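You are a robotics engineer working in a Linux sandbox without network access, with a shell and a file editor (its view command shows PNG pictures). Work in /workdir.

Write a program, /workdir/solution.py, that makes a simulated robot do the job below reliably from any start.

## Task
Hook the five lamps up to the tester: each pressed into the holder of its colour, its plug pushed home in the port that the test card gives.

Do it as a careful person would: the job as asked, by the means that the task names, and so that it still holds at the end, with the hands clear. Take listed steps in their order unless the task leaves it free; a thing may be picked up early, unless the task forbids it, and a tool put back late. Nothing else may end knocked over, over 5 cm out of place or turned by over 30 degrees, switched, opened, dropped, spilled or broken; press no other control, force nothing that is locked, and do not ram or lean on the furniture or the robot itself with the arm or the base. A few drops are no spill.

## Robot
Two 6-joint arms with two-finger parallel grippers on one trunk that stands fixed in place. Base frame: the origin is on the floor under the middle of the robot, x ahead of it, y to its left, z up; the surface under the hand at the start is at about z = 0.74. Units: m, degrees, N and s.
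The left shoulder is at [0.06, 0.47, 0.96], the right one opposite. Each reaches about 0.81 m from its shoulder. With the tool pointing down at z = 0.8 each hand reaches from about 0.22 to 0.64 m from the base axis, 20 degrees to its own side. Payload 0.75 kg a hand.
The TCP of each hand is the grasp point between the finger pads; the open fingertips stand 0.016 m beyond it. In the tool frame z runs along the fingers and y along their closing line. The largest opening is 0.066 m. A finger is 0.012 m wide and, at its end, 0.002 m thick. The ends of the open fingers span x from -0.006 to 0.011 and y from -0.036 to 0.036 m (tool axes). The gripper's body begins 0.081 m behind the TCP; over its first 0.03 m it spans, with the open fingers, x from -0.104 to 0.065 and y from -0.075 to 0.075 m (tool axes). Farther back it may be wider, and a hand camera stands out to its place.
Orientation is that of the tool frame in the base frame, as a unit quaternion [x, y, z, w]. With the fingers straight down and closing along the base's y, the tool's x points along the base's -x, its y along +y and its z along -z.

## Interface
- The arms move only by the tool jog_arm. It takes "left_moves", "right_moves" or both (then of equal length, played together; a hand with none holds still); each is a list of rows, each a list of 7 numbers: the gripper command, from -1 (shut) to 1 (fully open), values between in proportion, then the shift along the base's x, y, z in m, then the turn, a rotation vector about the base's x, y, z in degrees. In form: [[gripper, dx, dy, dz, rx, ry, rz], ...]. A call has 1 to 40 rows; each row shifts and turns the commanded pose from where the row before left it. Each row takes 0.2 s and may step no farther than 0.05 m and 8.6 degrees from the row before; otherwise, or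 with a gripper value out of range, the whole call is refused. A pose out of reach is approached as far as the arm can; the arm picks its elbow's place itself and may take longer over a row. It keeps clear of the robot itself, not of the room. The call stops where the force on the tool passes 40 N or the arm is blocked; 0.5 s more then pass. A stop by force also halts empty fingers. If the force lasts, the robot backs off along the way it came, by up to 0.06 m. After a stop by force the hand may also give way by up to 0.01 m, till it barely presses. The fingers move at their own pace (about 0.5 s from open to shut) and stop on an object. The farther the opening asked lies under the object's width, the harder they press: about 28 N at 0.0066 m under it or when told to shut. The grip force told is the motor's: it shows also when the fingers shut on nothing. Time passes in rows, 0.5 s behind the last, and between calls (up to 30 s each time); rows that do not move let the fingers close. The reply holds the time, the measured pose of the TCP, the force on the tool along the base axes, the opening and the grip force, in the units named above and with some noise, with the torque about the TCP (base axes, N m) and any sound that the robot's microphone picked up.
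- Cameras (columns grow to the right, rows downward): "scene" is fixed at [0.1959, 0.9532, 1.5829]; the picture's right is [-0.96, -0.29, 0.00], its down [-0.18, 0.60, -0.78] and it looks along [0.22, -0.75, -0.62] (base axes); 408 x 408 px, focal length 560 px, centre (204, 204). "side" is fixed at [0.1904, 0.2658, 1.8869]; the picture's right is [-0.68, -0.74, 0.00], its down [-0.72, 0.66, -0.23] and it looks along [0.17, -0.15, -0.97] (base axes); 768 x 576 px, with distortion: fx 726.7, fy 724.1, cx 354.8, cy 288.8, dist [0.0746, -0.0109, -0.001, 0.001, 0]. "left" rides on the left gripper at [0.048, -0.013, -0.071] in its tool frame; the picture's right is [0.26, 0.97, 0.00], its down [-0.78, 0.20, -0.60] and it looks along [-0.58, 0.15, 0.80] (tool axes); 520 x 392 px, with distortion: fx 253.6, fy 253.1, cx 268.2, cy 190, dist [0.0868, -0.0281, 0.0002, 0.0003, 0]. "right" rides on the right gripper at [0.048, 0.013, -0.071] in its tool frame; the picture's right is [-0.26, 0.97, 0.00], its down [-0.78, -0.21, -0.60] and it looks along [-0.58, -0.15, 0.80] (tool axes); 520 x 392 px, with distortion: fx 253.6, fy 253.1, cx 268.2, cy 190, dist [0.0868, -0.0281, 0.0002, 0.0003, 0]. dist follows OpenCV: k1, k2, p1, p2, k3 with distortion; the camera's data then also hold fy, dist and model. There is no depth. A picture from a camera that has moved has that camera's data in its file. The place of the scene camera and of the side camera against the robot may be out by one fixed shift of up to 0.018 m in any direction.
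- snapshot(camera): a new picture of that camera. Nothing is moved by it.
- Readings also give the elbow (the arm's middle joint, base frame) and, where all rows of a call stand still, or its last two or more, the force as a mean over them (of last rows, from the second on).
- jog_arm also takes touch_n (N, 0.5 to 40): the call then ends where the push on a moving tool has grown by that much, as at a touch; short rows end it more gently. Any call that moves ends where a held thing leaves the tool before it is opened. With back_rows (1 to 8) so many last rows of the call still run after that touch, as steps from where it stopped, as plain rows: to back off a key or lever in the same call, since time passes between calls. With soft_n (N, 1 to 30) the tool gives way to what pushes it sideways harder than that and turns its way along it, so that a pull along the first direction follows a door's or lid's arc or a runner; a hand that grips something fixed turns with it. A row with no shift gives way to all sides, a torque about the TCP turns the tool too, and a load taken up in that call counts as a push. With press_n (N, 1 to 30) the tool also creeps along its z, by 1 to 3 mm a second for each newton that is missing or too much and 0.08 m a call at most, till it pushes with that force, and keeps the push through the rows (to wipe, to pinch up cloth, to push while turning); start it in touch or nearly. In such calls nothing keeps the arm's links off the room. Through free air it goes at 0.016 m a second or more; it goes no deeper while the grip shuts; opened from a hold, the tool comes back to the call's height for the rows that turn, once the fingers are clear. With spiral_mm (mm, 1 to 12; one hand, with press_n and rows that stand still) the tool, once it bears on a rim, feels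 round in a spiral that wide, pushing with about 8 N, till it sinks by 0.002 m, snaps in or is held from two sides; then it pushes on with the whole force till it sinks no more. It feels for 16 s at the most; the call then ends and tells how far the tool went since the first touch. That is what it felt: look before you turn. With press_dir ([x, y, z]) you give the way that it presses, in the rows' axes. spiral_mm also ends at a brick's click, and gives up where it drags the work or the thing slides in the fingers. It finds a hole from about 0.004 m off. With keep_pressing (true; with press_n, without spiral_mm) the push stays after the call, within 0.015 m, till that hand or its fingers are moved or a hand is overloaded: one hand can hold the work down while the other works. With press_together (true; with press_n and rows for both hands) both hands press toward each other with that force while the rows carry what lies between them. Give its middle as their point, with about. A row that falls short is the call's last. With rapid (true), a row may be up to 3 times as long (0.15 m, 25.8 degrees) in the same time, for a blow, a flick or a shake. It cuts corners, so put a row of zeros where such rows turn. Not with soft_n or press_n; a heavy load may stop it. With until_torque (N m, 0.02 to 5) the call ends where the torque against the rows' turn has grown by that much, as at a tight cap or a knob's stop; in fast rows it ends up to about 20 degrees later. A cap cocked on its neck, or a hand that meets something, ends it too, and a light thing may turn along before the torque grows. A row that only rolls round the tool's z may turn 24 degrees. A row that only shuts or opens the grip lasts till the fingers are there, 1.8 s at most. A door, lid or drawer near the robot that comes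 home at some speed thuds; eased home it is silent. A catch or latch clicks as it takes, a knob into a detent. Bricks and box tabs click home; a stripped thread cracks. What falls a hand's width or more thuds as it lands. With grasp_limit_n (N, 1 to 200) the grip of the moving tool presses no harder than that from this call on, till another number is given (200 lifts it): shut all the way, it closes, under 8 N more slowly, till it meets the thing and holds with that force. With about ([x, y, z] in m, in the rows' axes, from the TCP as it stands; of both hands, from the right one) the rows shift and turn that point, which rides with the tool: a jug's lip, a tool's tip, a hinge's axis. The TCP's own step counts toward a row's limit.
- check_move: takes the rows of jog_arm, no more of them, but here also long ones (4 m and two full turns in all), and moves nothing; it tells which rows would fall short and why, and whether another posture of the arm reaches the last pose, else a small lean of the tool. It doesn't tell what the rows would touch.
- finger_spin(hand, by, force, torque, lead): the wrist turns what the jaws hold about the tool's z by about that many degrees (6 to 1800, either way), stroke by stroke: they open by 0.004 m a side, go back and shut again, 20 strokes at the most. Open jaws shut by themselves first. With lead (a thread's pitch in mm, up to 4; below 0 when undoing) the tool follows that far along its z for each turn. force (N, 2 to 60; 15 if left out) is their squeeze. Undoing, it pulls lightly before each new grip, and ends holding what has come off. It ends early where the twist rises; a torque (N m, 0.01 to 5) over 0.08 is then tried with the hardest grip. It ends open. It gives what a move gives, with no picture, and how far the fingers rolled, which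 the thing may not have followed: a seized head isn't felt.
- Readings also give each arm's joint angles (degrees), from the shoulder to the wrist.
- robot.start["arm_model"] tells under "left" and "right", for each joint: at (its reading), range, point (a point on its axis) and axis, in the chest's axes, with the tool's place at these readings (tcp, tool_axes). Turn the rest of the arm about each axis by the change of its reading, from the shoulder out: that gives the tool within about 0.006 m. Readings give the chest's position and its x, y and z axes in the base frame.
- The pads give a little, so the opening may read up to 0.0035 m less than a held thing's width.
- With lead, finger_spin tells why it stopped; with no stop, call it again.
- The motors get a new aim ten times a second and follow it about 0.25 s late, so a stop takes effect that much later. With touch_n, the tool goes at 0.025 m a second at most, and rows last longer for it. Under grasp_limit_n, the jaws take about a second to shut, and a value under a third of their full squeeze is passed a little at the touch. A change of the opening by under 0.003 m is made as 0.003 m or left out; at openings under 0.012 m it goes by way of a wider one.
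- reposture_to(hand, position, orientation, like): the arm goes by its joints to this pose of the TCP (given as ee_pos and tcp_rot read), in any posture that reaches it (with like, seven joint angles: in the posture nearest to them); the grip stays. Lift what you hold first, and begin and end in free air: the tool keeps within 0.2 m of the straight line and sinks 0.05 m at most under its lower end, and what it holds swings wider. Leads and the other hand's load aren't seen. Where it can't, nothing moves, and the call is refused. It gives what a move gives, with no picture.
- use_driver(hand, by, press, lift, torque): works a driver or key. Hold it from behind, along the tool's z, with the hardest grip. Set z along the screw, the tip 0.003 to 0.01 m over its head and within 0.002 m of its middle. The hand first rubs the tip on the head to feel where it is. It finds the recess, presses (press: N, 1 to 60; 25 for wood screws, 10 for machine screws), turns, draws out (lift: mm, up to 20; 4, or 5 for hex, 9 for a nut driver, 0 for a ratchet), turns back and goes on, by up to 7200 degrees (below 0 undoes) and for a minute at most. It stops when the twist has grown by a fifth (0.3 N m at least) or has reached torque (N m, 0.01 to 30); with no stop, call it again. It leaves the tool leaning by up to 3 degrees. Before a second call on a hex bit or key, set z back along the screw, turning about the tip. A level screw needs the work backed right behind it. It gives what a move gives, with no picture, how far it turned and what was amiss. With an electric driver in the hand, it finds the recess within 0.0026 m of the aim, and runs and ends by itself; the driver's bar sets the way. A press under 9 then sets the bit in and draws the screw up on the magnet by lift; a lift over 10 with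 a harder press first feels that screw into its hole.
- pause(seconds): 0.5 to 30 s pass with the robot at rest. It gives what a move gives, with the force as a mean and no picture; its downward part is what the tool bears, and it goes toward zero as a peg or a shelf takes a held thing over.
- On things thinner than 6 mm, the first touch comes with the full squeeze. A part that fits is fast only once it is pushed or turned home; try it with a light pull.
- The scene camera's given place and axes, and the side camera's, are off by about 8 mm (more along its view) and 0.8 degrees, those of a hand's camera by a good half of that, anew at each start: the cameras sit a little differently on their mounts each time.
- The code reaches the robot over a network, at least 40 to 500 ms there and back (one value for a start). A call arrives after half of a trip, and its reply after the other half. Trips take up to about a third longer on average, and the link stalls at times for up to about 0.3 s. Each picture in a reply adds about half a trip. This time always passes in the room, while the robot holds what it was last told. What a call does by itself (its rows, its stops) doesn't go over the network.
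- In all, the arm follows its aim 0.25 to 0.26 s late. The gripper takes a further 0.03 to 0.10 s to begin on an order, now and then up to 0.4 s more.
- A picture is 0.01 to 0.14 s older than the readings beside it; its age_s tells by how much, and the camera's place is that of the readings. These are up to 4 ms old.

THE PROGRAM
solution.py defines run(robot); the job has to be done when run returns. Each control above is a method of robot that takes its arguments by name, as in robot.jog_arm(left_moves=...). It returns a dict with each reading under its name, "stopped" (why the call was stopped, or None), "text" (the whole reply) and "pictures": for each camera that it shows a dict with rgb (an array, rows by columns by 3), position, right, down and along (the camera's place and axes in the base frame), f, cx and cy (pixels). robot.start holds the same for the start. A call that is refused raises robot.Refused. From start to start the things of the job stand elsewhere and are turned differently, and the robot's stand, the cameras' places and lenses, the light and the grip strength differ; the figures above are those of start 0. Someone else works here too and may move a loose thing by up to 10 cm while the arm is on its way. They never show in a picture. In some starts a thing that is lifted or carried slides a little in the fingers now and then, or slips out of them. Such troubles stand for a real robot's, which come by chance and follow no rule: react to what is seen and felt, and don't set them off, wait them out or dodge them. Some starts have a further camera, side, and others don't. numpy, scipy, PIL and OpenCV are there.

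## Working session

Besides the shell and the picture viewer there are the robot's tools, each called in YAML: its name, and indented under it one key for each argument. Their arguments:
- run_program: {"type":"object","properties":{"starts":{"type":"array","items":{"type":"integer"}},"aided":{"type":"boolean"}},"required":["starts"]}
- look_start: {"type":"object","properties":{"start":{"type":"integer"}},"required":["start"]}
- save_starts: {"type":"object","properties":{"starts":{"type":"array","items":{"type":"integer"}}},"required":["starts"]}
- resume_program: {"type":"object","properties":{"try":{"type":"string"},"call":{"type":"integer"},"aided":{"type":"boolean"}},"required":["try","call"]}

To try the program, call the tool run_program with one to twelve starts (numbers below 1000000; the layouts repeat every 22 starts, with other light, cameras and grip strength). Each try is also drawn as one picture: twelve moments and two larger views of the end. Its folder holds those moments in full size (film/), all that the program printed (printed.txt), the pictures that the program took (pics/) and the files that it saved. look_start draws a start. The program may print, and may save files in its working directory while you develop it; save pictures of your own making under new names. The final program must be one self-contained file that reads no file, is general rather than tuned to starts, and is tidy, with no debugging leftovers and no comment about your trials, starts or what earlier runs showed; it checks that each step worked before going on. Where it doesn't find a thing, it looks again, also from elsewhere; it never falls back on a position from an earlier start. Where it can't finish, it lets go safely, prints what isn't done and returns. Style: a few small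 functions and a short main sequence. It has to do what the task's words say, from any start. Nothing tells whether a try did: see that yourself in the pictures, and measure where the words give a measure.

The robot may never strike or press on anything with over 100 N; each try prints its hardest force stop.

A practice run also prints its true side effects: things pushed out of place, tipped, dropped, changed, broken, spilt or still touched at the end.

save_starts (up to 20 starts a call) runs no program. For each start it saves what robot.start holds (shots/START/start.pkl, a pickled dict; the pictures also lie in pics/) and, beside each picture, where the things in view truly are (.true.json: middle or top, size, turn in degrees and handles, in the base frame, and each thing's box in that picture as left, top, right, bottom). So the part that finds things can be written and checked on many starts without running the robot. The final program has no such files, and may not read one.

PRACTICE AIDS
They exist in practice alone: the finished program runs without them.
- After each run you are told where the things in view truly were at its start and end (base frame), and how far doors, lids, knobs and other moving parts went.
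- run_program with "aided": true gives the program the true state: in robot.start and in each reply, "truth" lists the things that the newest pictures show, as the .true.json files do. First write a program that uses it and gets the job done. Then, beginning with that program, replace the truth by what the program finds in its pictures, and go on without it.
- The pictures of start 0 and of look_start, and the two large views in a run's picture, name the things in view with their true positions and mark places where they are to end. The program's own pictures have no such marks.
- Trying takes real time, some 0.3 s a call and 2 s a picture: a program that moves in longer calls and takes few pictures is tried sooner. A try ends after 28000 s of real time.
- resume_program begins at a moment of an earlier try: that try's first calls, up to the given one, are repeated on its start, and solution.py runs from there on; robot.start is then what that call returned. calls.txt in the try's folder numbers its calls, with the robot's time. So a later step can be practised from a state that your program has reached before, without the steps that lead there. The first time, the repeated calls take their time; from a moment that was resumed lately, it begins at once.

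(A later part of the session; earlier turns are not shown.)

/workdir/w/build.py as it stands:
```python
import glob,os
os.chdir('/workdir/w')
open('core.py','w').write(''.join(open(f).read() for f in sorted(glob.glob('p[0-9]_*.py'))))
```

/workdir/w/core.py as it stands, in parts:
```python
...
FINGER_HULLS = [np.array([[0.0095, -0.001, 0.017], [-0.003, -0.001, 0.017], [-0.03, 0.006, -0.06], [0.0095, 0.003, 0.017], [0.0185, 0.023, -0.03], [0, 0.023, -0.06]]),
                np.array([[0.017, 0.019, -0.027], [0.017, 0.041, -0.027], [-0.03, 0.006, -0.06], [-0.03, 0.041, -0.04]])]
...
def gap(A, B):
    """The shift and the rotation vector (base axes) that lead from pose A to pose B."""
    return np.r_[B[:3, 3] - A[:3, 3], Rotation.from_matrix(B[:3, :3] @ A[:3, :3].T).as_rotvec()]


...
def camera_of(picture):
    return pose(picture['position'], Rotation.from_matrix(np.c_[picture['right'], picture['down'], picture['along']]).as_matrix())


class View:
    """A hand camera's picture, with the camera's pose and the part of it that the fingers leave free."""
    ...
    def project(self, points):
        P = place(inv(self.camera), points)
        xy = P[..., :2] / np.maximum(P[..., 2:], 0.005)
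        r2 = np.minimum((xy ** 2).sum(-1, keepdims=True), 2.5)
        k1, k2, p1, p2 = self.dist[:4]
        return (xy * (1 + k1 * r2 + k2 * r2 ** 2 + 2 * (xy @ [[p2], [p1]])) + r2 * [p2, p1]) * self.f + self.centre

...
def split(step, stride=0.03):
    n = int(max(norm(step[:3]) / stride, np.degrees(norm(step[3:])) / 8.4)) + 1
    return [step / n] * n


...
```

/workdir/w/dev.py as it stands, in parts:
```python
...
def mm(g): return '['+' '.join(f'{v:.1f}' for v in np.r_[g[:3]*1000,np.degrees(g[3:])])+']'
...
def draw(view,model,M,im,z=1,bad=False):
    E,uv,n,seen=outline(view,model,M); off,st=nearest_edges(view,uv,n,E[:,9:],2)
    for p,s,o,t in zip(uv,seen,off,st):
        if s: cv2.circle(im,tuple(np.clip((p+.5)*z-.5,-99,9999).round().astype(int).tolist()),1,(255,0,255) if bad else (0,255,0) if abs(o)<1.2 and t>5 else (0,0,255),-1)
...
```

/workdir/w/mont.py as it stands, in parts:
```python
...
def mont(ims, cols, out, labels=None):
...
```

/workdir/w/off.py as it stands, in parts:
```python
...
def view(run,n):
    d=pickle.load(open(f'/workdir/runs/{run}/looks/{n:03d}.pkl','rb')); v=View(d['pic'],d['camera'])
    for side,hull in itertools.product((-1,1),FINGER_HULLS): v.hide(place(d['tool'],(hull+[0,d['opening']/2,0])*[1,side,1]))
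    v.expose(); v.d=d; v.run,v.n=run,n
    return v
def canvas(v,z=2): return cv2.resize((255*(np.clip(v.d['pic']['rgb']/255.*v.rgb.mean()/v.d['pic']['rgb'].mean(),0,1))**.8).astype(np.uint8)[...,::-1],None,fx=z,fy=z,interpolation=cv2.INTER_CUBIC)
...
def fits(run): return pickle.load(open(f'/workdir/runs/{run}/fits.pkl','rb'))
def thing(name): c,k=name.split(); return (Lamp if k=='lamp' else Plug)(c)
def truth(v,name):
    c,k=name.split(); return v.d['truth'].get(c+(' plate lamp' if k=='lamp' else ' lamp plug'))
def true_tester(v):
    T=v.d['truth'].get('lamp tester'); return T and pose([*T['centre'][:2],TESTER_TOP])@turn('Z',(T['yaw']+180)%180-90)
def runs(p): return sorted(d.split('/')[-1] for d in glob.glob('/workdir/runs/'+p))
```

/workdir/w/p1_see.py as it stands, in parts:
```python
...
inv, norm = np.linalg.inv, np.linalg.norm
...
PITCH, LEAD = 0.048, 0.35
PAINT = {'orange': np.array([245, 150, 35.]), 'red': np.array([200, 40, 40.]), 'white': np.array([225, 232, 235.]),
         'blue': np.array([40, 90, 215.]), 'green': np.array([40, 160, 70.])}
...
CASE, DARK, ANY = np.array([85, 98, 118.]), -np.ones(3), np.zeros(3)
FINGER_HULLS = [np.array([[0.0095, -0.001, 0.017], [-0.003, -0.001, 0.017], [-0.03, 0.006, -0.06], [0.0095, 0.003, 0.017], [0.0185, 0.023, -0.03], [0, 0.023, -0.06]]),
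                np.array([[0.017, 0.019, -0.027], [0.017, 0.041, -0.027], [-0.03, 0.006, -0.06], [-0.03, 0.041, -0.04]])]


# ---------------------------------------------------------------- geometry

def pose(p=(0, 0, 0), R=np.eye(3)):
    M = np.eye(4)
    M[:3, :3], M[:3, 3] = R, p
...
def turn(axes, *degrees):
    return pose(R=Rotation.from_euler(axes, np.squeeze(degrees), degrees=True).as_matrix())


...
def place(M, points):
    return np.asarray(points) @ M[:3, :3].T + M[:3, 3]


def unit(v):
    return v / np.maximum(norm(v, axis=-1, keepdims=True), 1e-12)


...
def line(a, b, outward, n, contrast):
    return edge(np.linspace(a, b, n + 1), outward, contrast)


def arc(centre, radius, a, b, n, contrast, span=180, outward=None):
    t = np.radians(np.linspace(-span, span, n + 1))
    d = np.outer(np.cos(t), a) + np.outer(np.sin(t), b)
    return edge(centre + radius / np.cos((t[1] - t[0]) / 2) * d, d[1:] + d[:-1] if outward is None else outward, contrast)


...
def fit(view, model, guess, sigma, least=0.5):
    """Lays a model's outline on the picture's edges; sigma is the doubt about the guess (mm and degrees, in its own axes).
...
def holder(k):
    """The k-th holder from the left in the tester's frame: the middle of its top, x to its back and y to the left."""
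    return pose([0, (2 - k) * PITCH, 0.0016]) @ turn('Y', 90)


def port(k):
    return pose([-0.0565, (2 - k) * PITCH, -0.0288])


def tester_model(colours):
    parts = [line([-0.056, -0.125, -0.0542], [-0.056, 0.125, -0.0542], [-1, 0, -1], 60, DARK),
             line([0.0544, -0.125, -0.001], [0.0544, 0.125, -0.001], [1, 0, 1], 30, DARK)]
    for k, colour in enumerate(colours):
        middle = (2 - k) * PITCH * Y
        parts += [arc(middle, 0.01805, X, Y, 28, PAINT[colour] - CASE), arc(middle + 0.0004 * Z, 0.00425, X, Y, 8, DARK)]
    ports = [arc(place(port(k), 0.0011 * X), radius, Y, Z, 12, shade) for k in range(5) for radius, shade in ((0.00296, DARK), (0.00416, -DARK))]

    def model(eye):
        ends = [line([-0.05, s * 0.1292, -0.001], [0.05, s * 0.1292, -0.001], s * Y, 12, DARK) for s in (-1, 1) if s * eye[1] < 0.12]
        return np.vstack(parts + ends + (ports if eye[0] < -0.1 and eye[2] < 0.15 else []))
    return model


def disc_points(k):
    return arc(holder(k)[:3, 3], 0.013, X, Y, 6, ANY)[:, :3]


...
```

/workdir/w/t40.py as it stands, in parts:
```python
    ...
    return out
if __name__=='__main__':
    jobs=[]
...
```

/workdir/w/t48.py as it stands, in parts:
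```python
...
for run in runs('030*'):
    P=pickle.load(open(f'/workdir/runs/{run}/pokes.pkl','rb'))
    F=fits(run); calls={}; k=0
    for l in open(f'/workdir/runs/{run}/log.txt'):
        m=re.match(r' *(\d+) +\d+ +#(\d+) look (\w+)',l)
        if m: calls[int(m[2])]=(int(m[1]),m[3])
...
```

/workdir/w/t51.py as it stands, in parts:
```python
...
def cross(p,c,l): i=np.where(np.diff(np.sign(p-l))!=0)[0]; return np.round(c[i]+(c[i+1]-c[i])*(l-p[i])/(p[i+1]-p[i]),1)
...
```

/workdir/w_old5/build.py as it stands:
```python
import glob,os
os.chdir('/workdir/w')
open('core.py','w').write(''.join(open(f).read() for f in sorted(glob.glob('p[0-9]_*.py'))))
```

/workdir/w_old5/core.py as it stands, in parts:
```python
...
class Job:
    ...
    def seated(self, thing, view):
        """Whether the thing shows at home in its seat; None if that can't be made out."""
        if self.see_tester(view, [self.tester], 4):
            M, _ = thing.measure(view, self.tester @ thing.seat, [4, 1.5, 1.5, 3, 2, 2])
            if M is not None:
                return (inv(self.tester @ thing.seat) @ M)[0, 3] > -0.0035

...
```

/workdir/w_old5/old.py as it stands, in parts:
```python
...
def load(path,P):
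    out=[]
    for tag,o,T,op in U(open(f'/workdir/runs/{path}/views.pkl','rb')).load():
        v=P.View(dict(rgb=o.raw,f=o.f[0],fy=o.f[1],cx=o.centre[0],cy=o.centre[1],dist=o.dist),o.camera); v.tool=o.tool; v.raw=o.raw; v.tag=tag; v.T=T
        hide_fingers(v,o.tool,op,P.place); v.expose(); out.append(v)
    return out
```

View /workdir/w/m2.png

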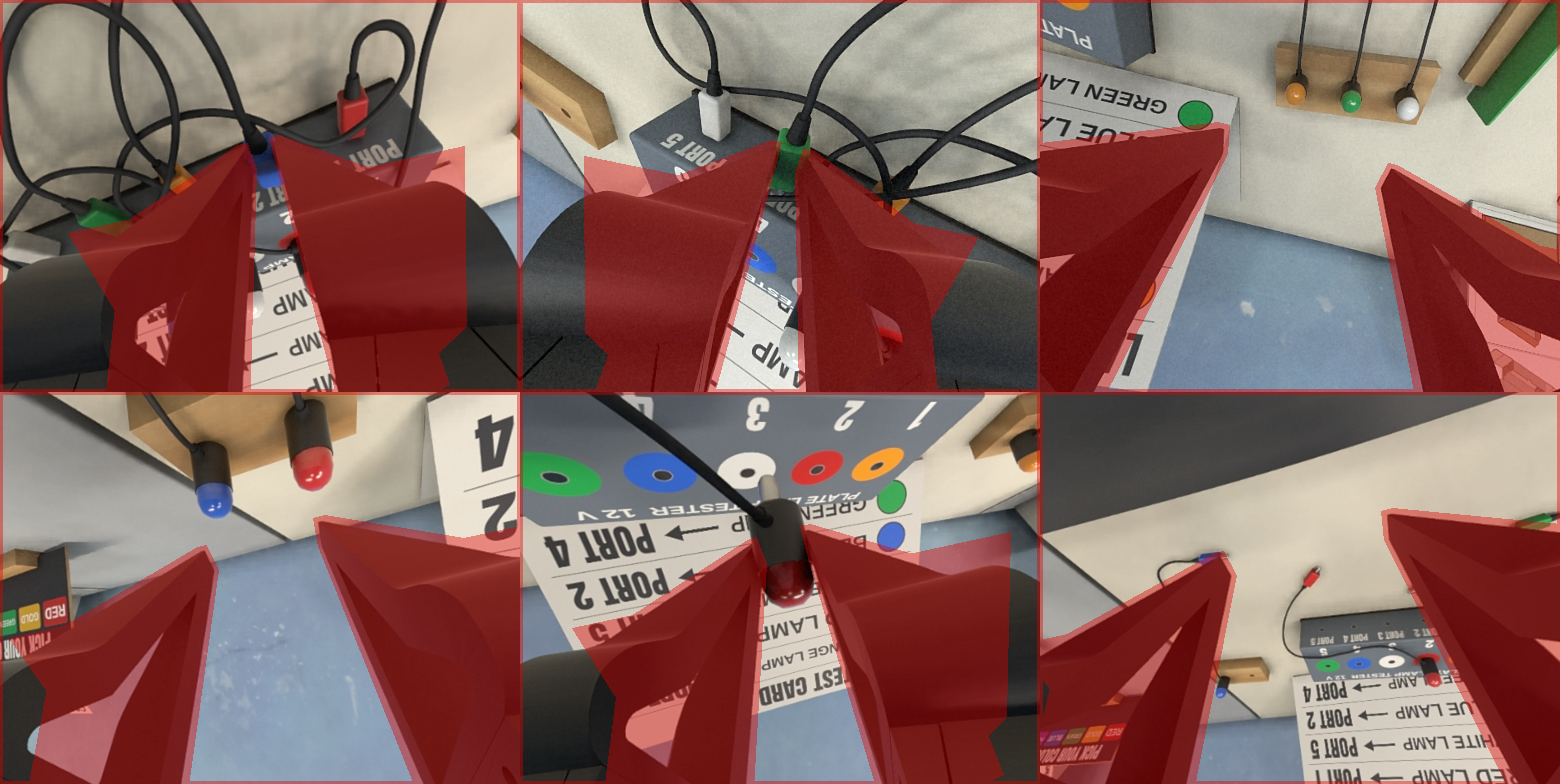

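```bash
cd /workdir; cp -r w w_old7 2>/dev/null; rm -f w_old7/*.pkl w_old7/*.png w_old7/*.npy; python3 - <<'E'
import re
p='/workdir/w/p1_see.py'; s=open(p).read()
s=s.replace("""                np.array([[0.017, 0.019, -0.027], [0.017, 0.041, -0.027], [-0.03, 0.006, -0.06], [-0.03, 0.041, -0.04]])]""",
"""                np.array([[0.017, 0.019, -0.029], [0.017, 0.038, -0.03], [0.012, 0.06, -0.04], [-0.04, 0.07, -0.075], [-0.03, 0.006, -0.06]])]""")
a=s.index('def tester_model'); b=s.index('def disc_points')
s=s[:a]+'''def lettering(middle, across, up, left, right, n):
    """The outline of a block of light print: its two sides and, with n samples each, its top and bottom."""
    return [line(middle + y * Y - 0.8 * up, middle + y * Y + 0.8 * up, s * Y, 5, -DARK) for y, s in ((left, 1), (right, -1))] + \\
           [line(middle + left * Y + s * up, middle + right * Y + s * up, s * up, n, -DARK) for s in (-1, 1)]


def tester_model(colours, in_the_way=()):
    """The tester's outline, less what is hidden behind some balls (middle and radius, in the tester's frame)."""
    top = [line([-0.056, -0.125, -0.0542], [-0.056, 0.125, -0.0542], [-1, 0, -1], 60, DARK),
           line([0.0544, -0.125, -0.001], [0.0544, 0.125, -0.001], [1, 0, 1], 30, DARK)]
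    front = []
    for k, colour in enumerate(colours):
        middle, narrow = (2 - k) * PITCH * Y, 0.0012 * (k == 0)
        top += [arc(middle, 0.01805, X, Y, 28, PAINT[colour] - CASE), arc(middle + 0.0004 * Z, 0.00425, X, Y, 8, DARK)]
        top += lettering(middle - 0.0423 * X, Y, 0.009 * X, 0.005 - 2.2 * narrow, 1.2 * narrow - 0.0045, 2)
        front += [arc(place(port(k), 0.0011 * X), radius, Y, Z, 12, shade) for radius, shade in ((0.00296, DARK), (0.00416, -DARK))]
        front += lettering(middle + [-0.0554, 0, -0.0096], Y, 0.0058 * Z, 0.0171 - narrow, -0.006 - narrow, 6)
        front += lettering(middle + [-0.0554, 0, -0.0096], Y, 0.0058 * Z, -0.0108 - narrow, narrow / 2 - 0.0163, 1)

    def model(eye):
        ends = [line([-0.05, s * 0.1292, -0.001], [0.05, s * 0.1292, -0.001], s * Y, 12, DARK) for s in (-1, 1) if s * eye[1] < 0.12]
        ends += [line([-0.054, s * 0.129, -0.005], [-0.054, s * 0.129, -0.046], s * Y, 12, DARK) for s in (-1, 1) if s * eye[1] < 0.12 and eye[0] < -0.08]
        E = np.vstack(top + ends + (front if eye[0] < -0.1 and eye[2] < 0.15 else []))
        for middle, radius in in_the_way:
            E = E[norm(np.cross(unit(E[:, :3] - eye), middle - eye), axis=1) > radius]
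        return E
    return model


'''+s[b:]
open(p,'w').write(s)
E
python3 w/build.py; cat > w/t52.py <<'E'
from off import *
import off
PORT=dict(orange=2,red=0,white=4,blue=1,green=3); cols=['orange','red','white','blue','green']
def cases():
  out=[]
  for run in runs('030*')+runs('029*')+runs('028*'):
    P=pickle.load(open(f'/workdir/runs/{run}/pokes.pkl','rb')); F=fits(run); calls={}; k=0; seated={}
    for l in open(f'/workdir/runs/{run}/log.txt'):
        m=re.match(r' *(\d+) +\d+ +#(\d+) look (\w+)',l)
        if m: calls[int(m[2])]=(int(m[1]),m[3])
    for c,name,side,tr,r,snap,q,Fo in P:
        n=max(k for k,(cc,s) in calls.items() if cc<c and s==side)
        def tf(n): return [f for f in F if f[0]==n and f[1]=='tester']
        def pf(n): return max([f for f in F if f[0]==n and f[1]==name and f[4] is not None],key=lambda f:f[5],default=[None]*5)[4]
        ch=[n]
        while tf(ch[0])[0][3][0]!=8: ch.insert(0,ch[0]-1)
        K=port(PORT[name.split()[0]]) if 'plug' in name else holder(cols.index(name.split()[0]))
        T=[f[4] for f in tf(n) if f[4] is not None][-1]; R=(inv(T@K)@pf(n))[:3,:3]
        k+='start19' in run and name=='white plug'
        if not ('start19' in run and name=='white plug' and k%6!=1) and len(ch)<6 and not run.startswith('028'): out.append(dict(run=run,c=c,name=name,K=K,T=T,seated=dict(seated),chain=[(m,tf(m)[0][2],tf(m)[0][3],pf(m)) for m in ch]))
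        if snap: seated[name]=K@turn('X',np.degrees(np.arctan2(R[2,1],R[1,1])))
  return out
def balls(name,M):
    t=thing(name); return [(place(M,x*X),0.6*t.WIDTH) for x in np.arange(-0.003,2*t.MIDDLE[0]+0.012*('lamp' in name)*2,-0.008)]
def test(kind,make,sig=lambda s:s,verbose=True):
    errs=[];t0=time.time()
    for C in cases():
        if kind not in C['name']: continue
        T=None; sh=[]
        for n,g,sg,Q in C['chain']:
            v=view(C['run'],n); g=g if T is None else T
            M,s=fit(v,make(C,g,Q),g,sig(sg),0.3); sh.append(s); T=M if M is not None else g
        TT=true_tester(v); tp=truth(v,C['name'])
        if tp is None or TT is None: continue
        mid=-0.013*X if kind=='plug' else -0.012*X
        tru=place(inv(TT@C['K']),tp['centre']); e=(place(inv(T@C['K']),place(Q,mid))-tru)*1000; o=(place(inv(C['T']@C['K']),place(Q,mid))-tru)*1000; errs.append(np.r_[e,o,sh[-1]])
        if verbose and (norm(e[1:])>1.7 or abs(e[0])>1.7 or norm(o)>2.5): print(C['run'][-7:],n,C['name'],np.round(sh,2),'new',e.round(1),'old',o.round(1))
    errs=np.array(errs); print(len(errs),'mean',errs.mean(0).round(2),'sd',errs.std(0).round(2),'min share',errs[:,6].min().round(2),f'{time.time()-t0:.0f}s')
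def hiders(C,g,Q): return sum([balls(k,M) for k,M in C['seated'].items()],[])+(balls(C['name'],inv(g)@Q) if Q is not None else [])
if __name__=='__main__':
    test('plug',lambda C,g,Q:tester_model(cols))
    test('plug',lambda C,g,Q:tester_model(cols,hiders(C,g,Q)))
E
cd w; python3 t52.py
```

```text
start15 72 white plug [0.75 0.78 0.65] new [ 0.7 -0.2  0.8] old [ 0.2 -3.5 -0. ]
start15 117 green plug [0.72 0.64 0.65] new [ 0.5 -0.4  0.6] old [ 1.5 -3.9 -0.6]
start15 133 blue plug [0.67 0.57 0.6 ] new [0.9 0.  0.6] old [ 2.9 -0.9 -6.6]
_start5 67 green plug [0.77 0.68 0.68] new [ 2.1  0.2 -0.7] old [ 1.8  1.  -0.4]
_start5 70 green plug [0.77 0.66 0.68] new [ 2.  -1.  -0.8] old [ 2.4 -4.  -1. ]
41 mean [ 0.28 -0.11  0.42  0.33 -0.4  -0.01  0.7 ] sd [0.73 0.55 0.51 0.88 1.2  1.26 0.08] min share 0.51 80s
start15 72 white plug [0.83 0.82 0.9 ] new [ 0.7 -0.2  0.7] old [ 0.2 -3.5 -0. ]
start15 117 green plug [0.85 0.83 0.88] new [ 0.5 -0.3  0.7] old [ 1.5 -3.9 -0.6]
start15 133 blue plug [0.84 0.77 0.8 ] new [1.  0.  0.7] old [ 2.9 -0.9 -6.6]
_start5 67 green plug [0.88 0.82 0.84] new [ 2.1  0.2 -0.7] old [ 1.8  1.  -0.4]
_start5 70 green plug [0.88 0.82 0.86] new [ 2.  -1.  -0.8] old [ 2.4 -4.  -1. ]
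41 mean [ 0.29 -0.08  0.44  0.33 -0.4  -0.01  0.85] sd [0.73 0.55 0.5  0.88 1.2  1.26 0.06] min share 0.57 70s
```

```bash
cd /workdir/w; cat > t53.py <<'E'
from t52 import *
test('lamp',lambda C,g,Q:tester_model(cols,hiders(C,g,Q)))
errs=[]
for run in runs('028*')+runs('027*'):
    try: F=fits(run)
    except Exception as e: print(run,'no fits'); continue
    k=0
    for n,nm,g,sg,M,s in F:
        if nm!='tester' or sg[0]>6.5: continue
        c=[f for f in F if f[0]==n and 'plug' in f[1] and f[4] is not None and f[3][1]==0.4]
        if not c: continue
        f=max(c,key=lambda f:f[5]); Q=f[4]; K=port(PORT[f[1].split()[0]]); v=view(run,n); TT=true_tester(v); tp=truth(v,f[1])
        if tp is None or TT is None: continue
        tru=place(inv(TT@K),tp['centre'])
        if abs(tru[2])>0.008: continue
        k+=1
        if k>14: break
        T,s2=fit(v,tester_model(cols,balls(f[1],inv(g)@Q)),g,[4,4,4,1.3,1.3,1.3],0.3)
        e=(place(inv(T@K),place(Q,-0.013*X))-tru)*1000; errs.append(e); print(run,n,f[1],v.d['side'][0],f'{s:.2f} {s2:.2f}',(tru*1000).round(),e.round(1))
print(np.mean(errs,0),np.std(errs,0))
E
python3 t53.py
```

```text
_start1 48 green lamp [0.92 0.92 0.92] new [-1.9  0.1 -0.1] old [-2.   0.1 -0.1]
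_start1 97 orange lamp [0.83 0.92 0.88] new [-2.   0.5 -0.6] old [-2.   0.5 -0.7]
start10 41 green lamp [0.84 0.9  0.91] new [-1.6 -0.3 -1.8] old [-1.6 -0.3 -1.8]
start10 53 blue lamp [0.9  0.89 0.91] new [-2.3 -0.5 -1.7] old [-2.3 -0.5 -1.6]
start15 33 orange lamp [0.9  0.86 0.83] new [ 0.5 -0.6  1.6] old [ 0.6 -0.6  1.7]
start15 45 white lamp [0.87 0.93 0.9 ] new [-2.2 -0.4 -0.2] old [-2.2 -0.4 -0.3]
_start5 31 orange lamp [0.92 0.95 0.89 0.91 0.93] new [-0.2  0.9 -1.7] old [-0.1  0.9 -1.6]
27 mean [-1.18  0.05 -0.41 -1.18  0.05 -0.41  0.9 ] sd [0.63 0.56 0.77 0.64 0.57 0.76 0.04] min share 0.83 36s
028_start10 27 white plug r 0.60 0.67 [-40.  12.  -2.] [ 2.1 -0.  -1. ]
028_start10 28 white plug r 0.42 0.49 [-37.   1.   2.] [ 2.2 -0.7 -0.5]
028_start10 30 white plug r 0.45 0.46 [-36.  21.  -2.] [  1.4 -20.9   1.4]
028_start10 31 white plug r 0.50 0.48 [-31.  25.  -2.] [  0.9 -20.3   1.3]
028_start10 32 white plug r 0.52 0.46 [-32.  20.  -3.] [  2.1 -21.7   0.6]
028_start10 33 white plug r 0.52 0.49 [-31.  19.  -3.] [ -2.9 -18.8   7.3]
028_start10 34 white plug r 0.42 0.49 [-28.  15.  -6.] [  1.6 -17.5   1. ]
028_start10 35 white plug r 0.51 0.60 [-28.  12.  -4.] [2.  1.1 0.1]
028_start10 36 white plug r 0.64 0.60 [-30.   5.  -3.] [ 1.6  0.5 -0.1]
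028_start10 37 white plug r 0.55 0.53 [-33.  -2.  -0.] [ 1.6 -0.2  0.4]
028_start10 39 white plug r 0.46 0.44 [-36.  25.  -2.] [ -1.3 -19.4   5.6]
028_start10 40 white plug r 0.47 0.42 [-31.  20.  -6.] [ -3.8 -19.5   6.4]
028_start10 41 white plug r 0.54 0.42 [-28.  18.  -5.] [ -5.5 -16.    7.9]
028_start10 42 white plug r 0.58 0.52 [-26.  14.  -5.] [ -4.  -13.6   5.4]
027_start10 34 white plug r 0.47 0.56 [-39.   9.  -5.] [ 1.8 -0.4 -0.4]
027_start10 39 white plug r 0.43 0.69 [-38.  13.  -1.] [ 2.9 -0.2 -0.5]
027_start10 45 white plug r 0.43 0.69 [-38.  13.   1.] [ 2.6 -0.2 -1.4]
027_start10 51 white plug r 0.42 0.70 [-37.  13.  -0.] [ 2.9  0.1 -0.6]
027_start10 62 white plug r 0.45 0.64 [-38.  14.  -1.] [ 2.4 -0.7 -0.4]
027_start10 95 green plug r 0.75 0.74 [-40.  15.   7.] [ 2.6 -1.4 -2.7]
027_start10 96 green plug r 0.69 0.70 [-35.  -1.   1.] [ 1.6 -0.5 -1.7]
027_start10 97 green plug r 0.76 0.78 [-32.   2.   3.] [ 1.9 -1.1 -0.2]
027_start10 113 green plug r 0.68 0.74 [-35.  15.   2.] [-0.4 -0.8  1.1]
027_start10 114 green plug r 0.60 0.63 [-34.   1.  -0.] [ 0.8 -1.7  0.1]
027_start10 124 blue plug r 0.52 0.47 [-39.  14.   3.] [ 1.9  2.3 -1.1]
027_start10 125 blue plug r 0.48 0.49 [-33.   0.  -0.] [ 1.2 -0.9 -0.2]
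027_start10 126 blue plug r 0.43 0.46 [-43.  -9.   3.] [ 1.3 -1.1 -0.4]
027_start10 127 blue plug r 0.45 0.46 [-34.  -5.   4.] [ 2.3  1.1 -2.5]
027_start3 17 orange plug l 0.93 0.95 [-27.  -0.  -0.] [ 0.5 -0.4  0.6]
027_start3 100 green plug l 0.75 0.82 [-24.   1.  -1.] [ 1.  -0.6  0. ]
027_start3 101 green plug l 0.76 0.87 [-30.  -0.  -0.] [ 1.1 -0.3  0.6]
027_start3 102 green plug l 0.70 0.88 [-41.   5.  -0.] [ 0.9 -0.4 -0. ]
027_start3 103 green plug l 0.79 0.89 [-28.   3.  -0.] [ 0.  -0.7  0.6]
027_start3 104 green plug l 0.86 0.88 [-39.   5.  -0.] [1.  0.3 0.4]
027_start3 105 green plug l 0.83 0.89 [-31.   0.  -0.] [0.4 0.4 0.2]
027_start3 106 green plug l 0.86 0.87 [-39.   3.  -0.] [0.4 0.3 0.8]
027_start3 107 green plug l 0.82 0.87 [-30.   1.  -1.] [-0.3  1.   0.7]
027_start3 108 green plug l 0.81 0.87 [-42.   5.  -2.] [ 0.6 -0.1  0.9]
027_start3 109 green plug l 0.83 0.90 [-30.   2.  -1.] [ 0.3 -0.   1. ]
027_start3 110 green plug l 0.82 0.88 [-41.   6.  -0.] [-0.  -0.2  0.4]
027_start3 111 green plug l 0.85 0.89 [-31.   1.  -2.] [ 0.4 -0.1  1.2]
027_start3 116 green plug l 0.81 0.81 [-27.  -2.   3.] [0.9 0.3 0.4]
027_start5 72 green plug l 0.63 0.87 [-24.   4.  -0.] [ 1.4 -0.4  0.9]
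027_start5 73 green plug l 0.60 0.85 [-29.   1.  -1.] [ 0.9 -0.5 -0.4]
027_start5 74 green plug l 0.58 0.86 [-33.   0.  -0.] [ 1.7 -0.8  0.2]
027_start5 83 green plug l 0.73 0.82 [-25.   5.   3.] [1.1 0.5 0.2]
027_start5 84 green plug l 0.71 0.83 [-31.  -2.  -0.] [ 0.4  0.2 -0.1]
027_start5 85 green plug l 0.73 0.86 [-36.   2.  -0.] [ 0.4 -0.2  0.4]
027_start5 86 green plug l 0.79 0.87 [-32.   0.  -0.] [ 0.7 -0.3  0.5]
027_start5 87 green plug l 0.78 0.90 [-32.  -1.  -0.] [ 1.  -0.3  1.3]
027_start5 88 green plug l 0.79 0.92 [-30.  -1.  -0.] [0.3 0.4 1.1]
027_start5 89 green plug l 0.78 0.89 [-30.  -2.  -0.] [0.6 0.4 0.9]
027_start5 90 green plug l 0.80 0.88 [-31.  -1.  -0.] [ 0.4 -0.4  0.6]
027_start5 95 green plug l 0.65 0.82 [-25.   5.  -0.] [0.6 0.7 0.4]
027_start5 96 green plug l 0.66 0.87 [-31.  -2.  -0.] [1.1 0.5 0.2]
027_start5 97 green plug l 0.72 0.86 [-30.   0.   2.] [ 0.6 -0.1  0.4]
[ 0.758 -3.097  0.706] [1.59  6.894 2.027]
```

```bash
cd /workdir/w; cat > t54.py <<'E'
from t52 import *
ims=[]
for a in sys.argv[1:]:
    run,n=a.split(':'); n=int(n); F=fits(run); g=[f for f in F if f[0]==n and f[1]=='tester'][0][2]
    f=max([f for f in F if f[0]==n and f[1]!='tester' and f[4] is not None],key=lambda f:f[5]); v=view(run,n)
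    m=tester_model(cols,balls(f[1],inv(g)@f[4])); T,s=fit(v,m,g,[6,6,6,2,2,2],0.2); im=canvas(v); draw(v,m,T,im,2); ims.append(cv2.resize(im,None,fx=.75,fy=.75,interpolation=cv2.INTER_AREA)); print(s,mm(gap(g,T)))
mont(ims,2,'/workdir/w/m2.png',sys.argv[1:])
E
python3 t54.py 028_start10:27 028_start10:28 027_start10:125 027_start10:97
```

```text
0.6571428571428571 [6.2 -15.0 3.9 -0.4 -1.6 -0.4]
0.4891304347826087 [4.4 -0.6 -0.3 -0.8 -1.0 -0.7]
0.5054945054945055 [1.2 -2.0 1.7 -1.0 -0.1 -1.4]
0.7763157894736842 [0.2 0.4 -0.1 -0.1 -0.1 -0.1]
```

View /workdir/w/m2.png

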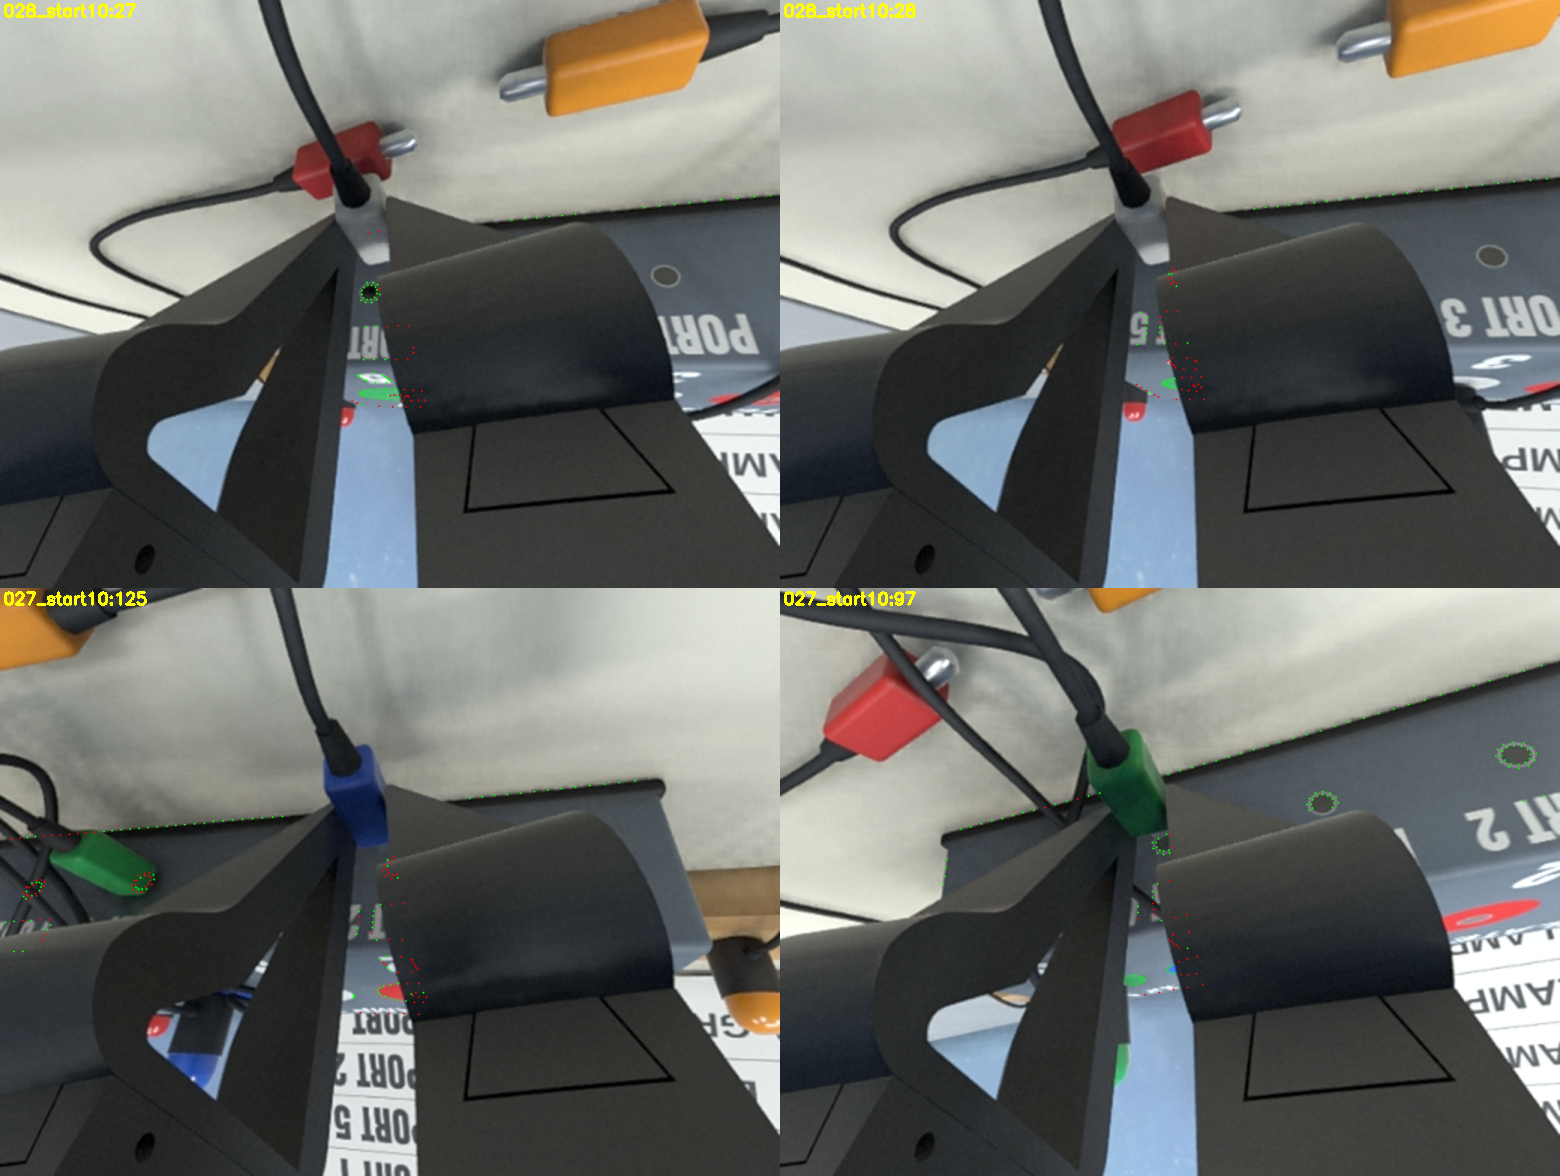

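```bash
cd /workdir/w; cat > t55.py <<'E'
from off import *
import collections
G=collections.defaultdict(list); V={}
for run in runs('030*')+runs('028*')+runs('027*')+runs('029*'):
    for f in sorted(glob.glob(f'/workdir/runs/{run}/looks/*.pkl')):
        d=pickle.load(open(f,'rb')); o=d['opening']; cls=min((0.011,0.0195,0.027,0.045,0.066),key=lambda c:abs(c-o))
        if abs(cls-o)>0.001: continue
        key=(run.split('_')[1],d['side'],cls)
        if len(G[key])<40:
            g=d['pic']['rgb'].mean(2); G[key].append(np.clip(g*190/np.percentile(g,90),0,255).astype(np.uint8)[::2,::2]); V[key]=({k:d['pic'][k] for k in d['pic'] if k!='rgb'},inv(d['tool'])@d['camera'],o,inv(d['tool'])@camera_of(d['pic']))
out=[];ims=[]
for k,L in sorted(G.items()):
    if len(L)>=7:
        m=np.sort(np.array(L),0)[-2]; out.append((k,V[k],m)); 
        if k[2] in(0.011,): ims.append(cv2.cvtColor(m,8)); print(k,len(L),mm(gap(V[k][3],V[k][1])))
pickle.dump(out,open('masks.pkl','wb')); print(len(out)); mont(ims,5,'m2.png')
E
python3 t55.py
```

```text
('start1', 'right', 0.011) 33 [5.5 5.2 -10.2 -0.3 -0.2 0.8]
('start10', 'right', 0.011) 40 [-2.0 8.6 -7.1 -0.2 0.1 0.2]
('start15', 'left', 0.011) 13 [5.1 -0.1 -4.0 0.1 0.2 0.1]
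('start15', 'right', 0.011) 40 [2.0 3.9 -3.1 0.1 -0.2 0.4]
('start19', 'right', 0.011) 40 [-0.6 -0.1 0.7 -0.0 -0.0 -0.0]
('start3', 'left', 0.011) 37 [2.3 -0.1 -0.2 0.0 0.0 -0.5]
('start3', 'right', 0.011) 40 [0.7 2.7 -2.3 0.2 -0.2 -0.1]
('start5', 'left', 0.011) 40 [3.7 -2.9 -6.7 -0.2 0.1 0.1]
('start5', 'right', 0.011) 19 [-5.0 -1.5 5.0 0.1 0.0 0.3]
44
```

View /workdir/w/m2.png

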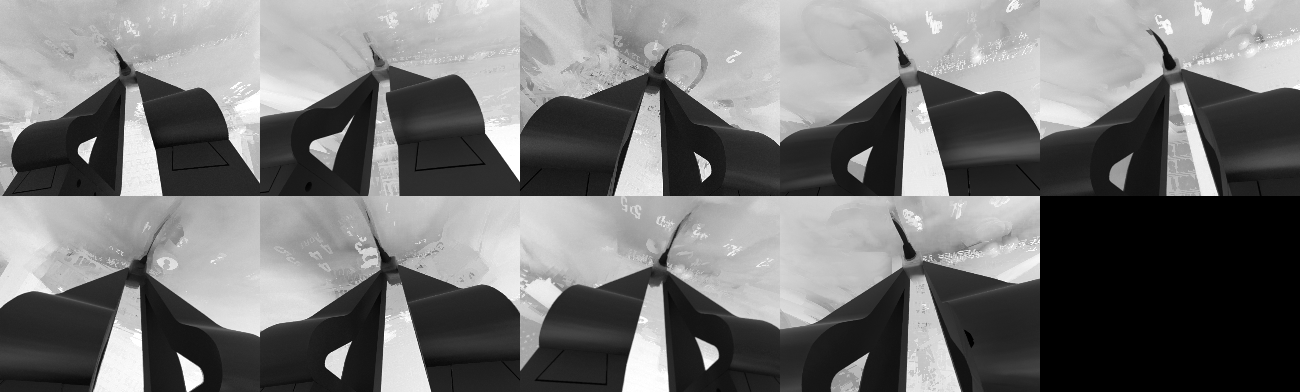

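```bash
cd /workdir/w; cat > t56.py <<'E'
from off import *
D=pickle.load(open('masks.pkl','rb')); cases=[]
for k,(pic,cam,o,_),m in D:
    pic=dict(pic,rgb=np.zeros((8,8,3))); v=View(pic,cam)
    t=(m<105).astype(np.uint8); t=cv2.morphologyEx(t,cv2.MORPH_OPEN,np.ones((3,3)))
    w=np.ones(t.shape,np.float32); w[150:]=.3
    cases.append((v,o,t,np.where(t>0,-2.5*w,w).astype(np.float32)))
def hulls(p):
    F=p[:18].reshape(6,3); x,z,r,y0,y1=p[18:23]
    K=np.array([[x+r*np.cos(a),y,z+r*np.sin(a)] for a in np.radians([-60,0,40,80]) for y in (y0,y1)])
    return [F,K,p[23:].reshape(-1,3)]
def mask(v,o,H):
    im=np.zeros((196,260),np.uint8)
    for s in (-1,1):
        for h in H: cv2.fillConvexPoly(im,cv2.convexHull((v.project((h+[0,o/2,0])*[1,s,1])*8).round().astype(np.int32)),1,8,4)
    return im
def cost(p): H=hulls(p); return sum((mask(v,o,H)*w).sum()-w[t>0].sum() for v,o,t,w in cases)/len(cases)
p=np.r_[FINGER_HULLS[0].ravel(),0.008,-0.04,0.012,0.012,0.04, np.ravel([[0.015,0.012,-0.045],[0.015,0.04,-0.045],[0.012,0.06,-0.08],[0.012,0.014,-0.08],[-0.03,0.007,-0.06]])]
rng=np.random.default_rng(0); c=cost(p); print(c); t0=time.time()
while time.time()-t0<240:
    q=p+rng.normal(size=len(p))*rng.choice([.0005,.0015,.004])*(rng.random(len(p))<0.07); q[:6]=p[:6]; q[9:12]=p[9:12]; d=cost(q)
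    if d<c: p,c=q,d
print(c); np.set_printoptions(precision=4); print(p[:18].reshape(6,3),p[18:23],p[23:].reshape(-1,3)); pickle.dump(p,open('hull.pkl','wb'))
ims=[]
for (v,o,t,w),(k,_,m) in list(zip(cases,D))[::3]:
    im=cv2.cvtColor(m,8); e=mask(v,o,hulls(p)); im[e>0,2]=np.minimum(im[e>0,2].astype(int)+90,255); ims.append(im)
mont(ims,5,'m2.png')
E
python3 t56.py
```

```text
4902.9683
3724.3
[[ 0.0095 -0.001   0.017 ]
 [-0.003  -0.001   0.017 ]
 [-0.0242  0.0073 -0.0505]
 [ 0.0095  0.003   0.017 ]
 [ 0.0165  0.0247 -0.0332]
 [ 0.0035  0.0096 -0.0681]] [ 0.0139 -0.0507  0.0124  0.0163  0.0284] [[ 0.0218  0.0058 -0.0302]
 [ 0.0179  0.0301 -0.0387]
 [ 0.0143  0.0336 -0.1073]
 [ 0.0223  0.0098 -0.0792]
 [-0.055   0.0078 -0.0652]]
```

View /workdir/w/m2.png

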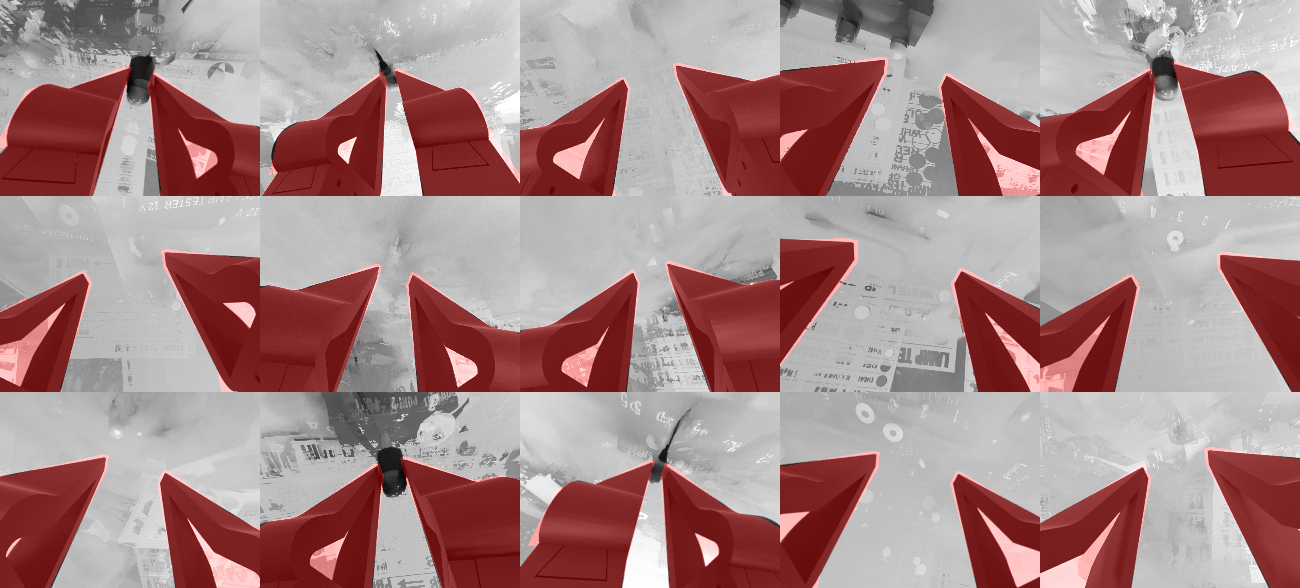

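```bash
cd /workdir; python3 - <<'E'
p='/workdir/w/p1_see.py'; s=open(p).read()
a=s.index('FINGER_HULLS = '); b=s.index('\n\n\n# ---------------------------------------------------------------- geometry')
s=s[:a]+'''FINGER_HULLS = [np.array(corners) / 1000 for corners in (
    [[9.5, -1, 17], [-3, -1, 17], [9.5, 3, 17], [-25, 6.5, -52], [17, 25, -32], [3.5, 9.5, -68]],
    [[x, y, z] for x, z in ((20, -61.5), (26.5, -50.5), (23.5, -42.5), (16, -38)) for y in (16, 29)],
    [[22, 5.8, -30], [18, 30.5, -38], [14, 34, -107], [22, 9.8, -79], [-55, 7.5, -65]])]'''+s[b:]
open(p,'w').write(s)
E
python3 w/build.py; cd w; python3 t54.py 028_start10:27 028_start10:28 027_start10:125 027_start10:97; python3 t52.py | tail -4
```

```text
0.8116883116883117 [8.6 -16.4 2.0 -1.3 -1.1 -1.9]
0.7872340425531915 [5.8 -1.6 -1.6 -1.3 -0.5 -1.4]
0.6073619631901841 [1.3 -2.2 1.6 -1.0 -0.2 -1.4]
0.81 [0.1 0.3 -0.0 -0.1 -0.2 -0.1]
start15 133 blue plug [0.84 0.78 0.79] new [1.1 0.1 0.7] old [ 2.9 -0.9 -6.6]
_start5 67 green plug [0.88 0.8  0.85] new [ 2.1  0.2 -0.7] old [ 1.8  1.  -0.4]
_start5 70 green plug [0.88 0.81 0.86] new [ 2.  -0.9 -0.9] old [ 2.4 -4.  -1. ]
41 mean [ 0.31 -0.01  0.47  0.33 -0.4  -0.01  0.86] sd [0.73 0.54 0.55 0.88 1.2  1.26 0.03] min share 0.79 83s
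```

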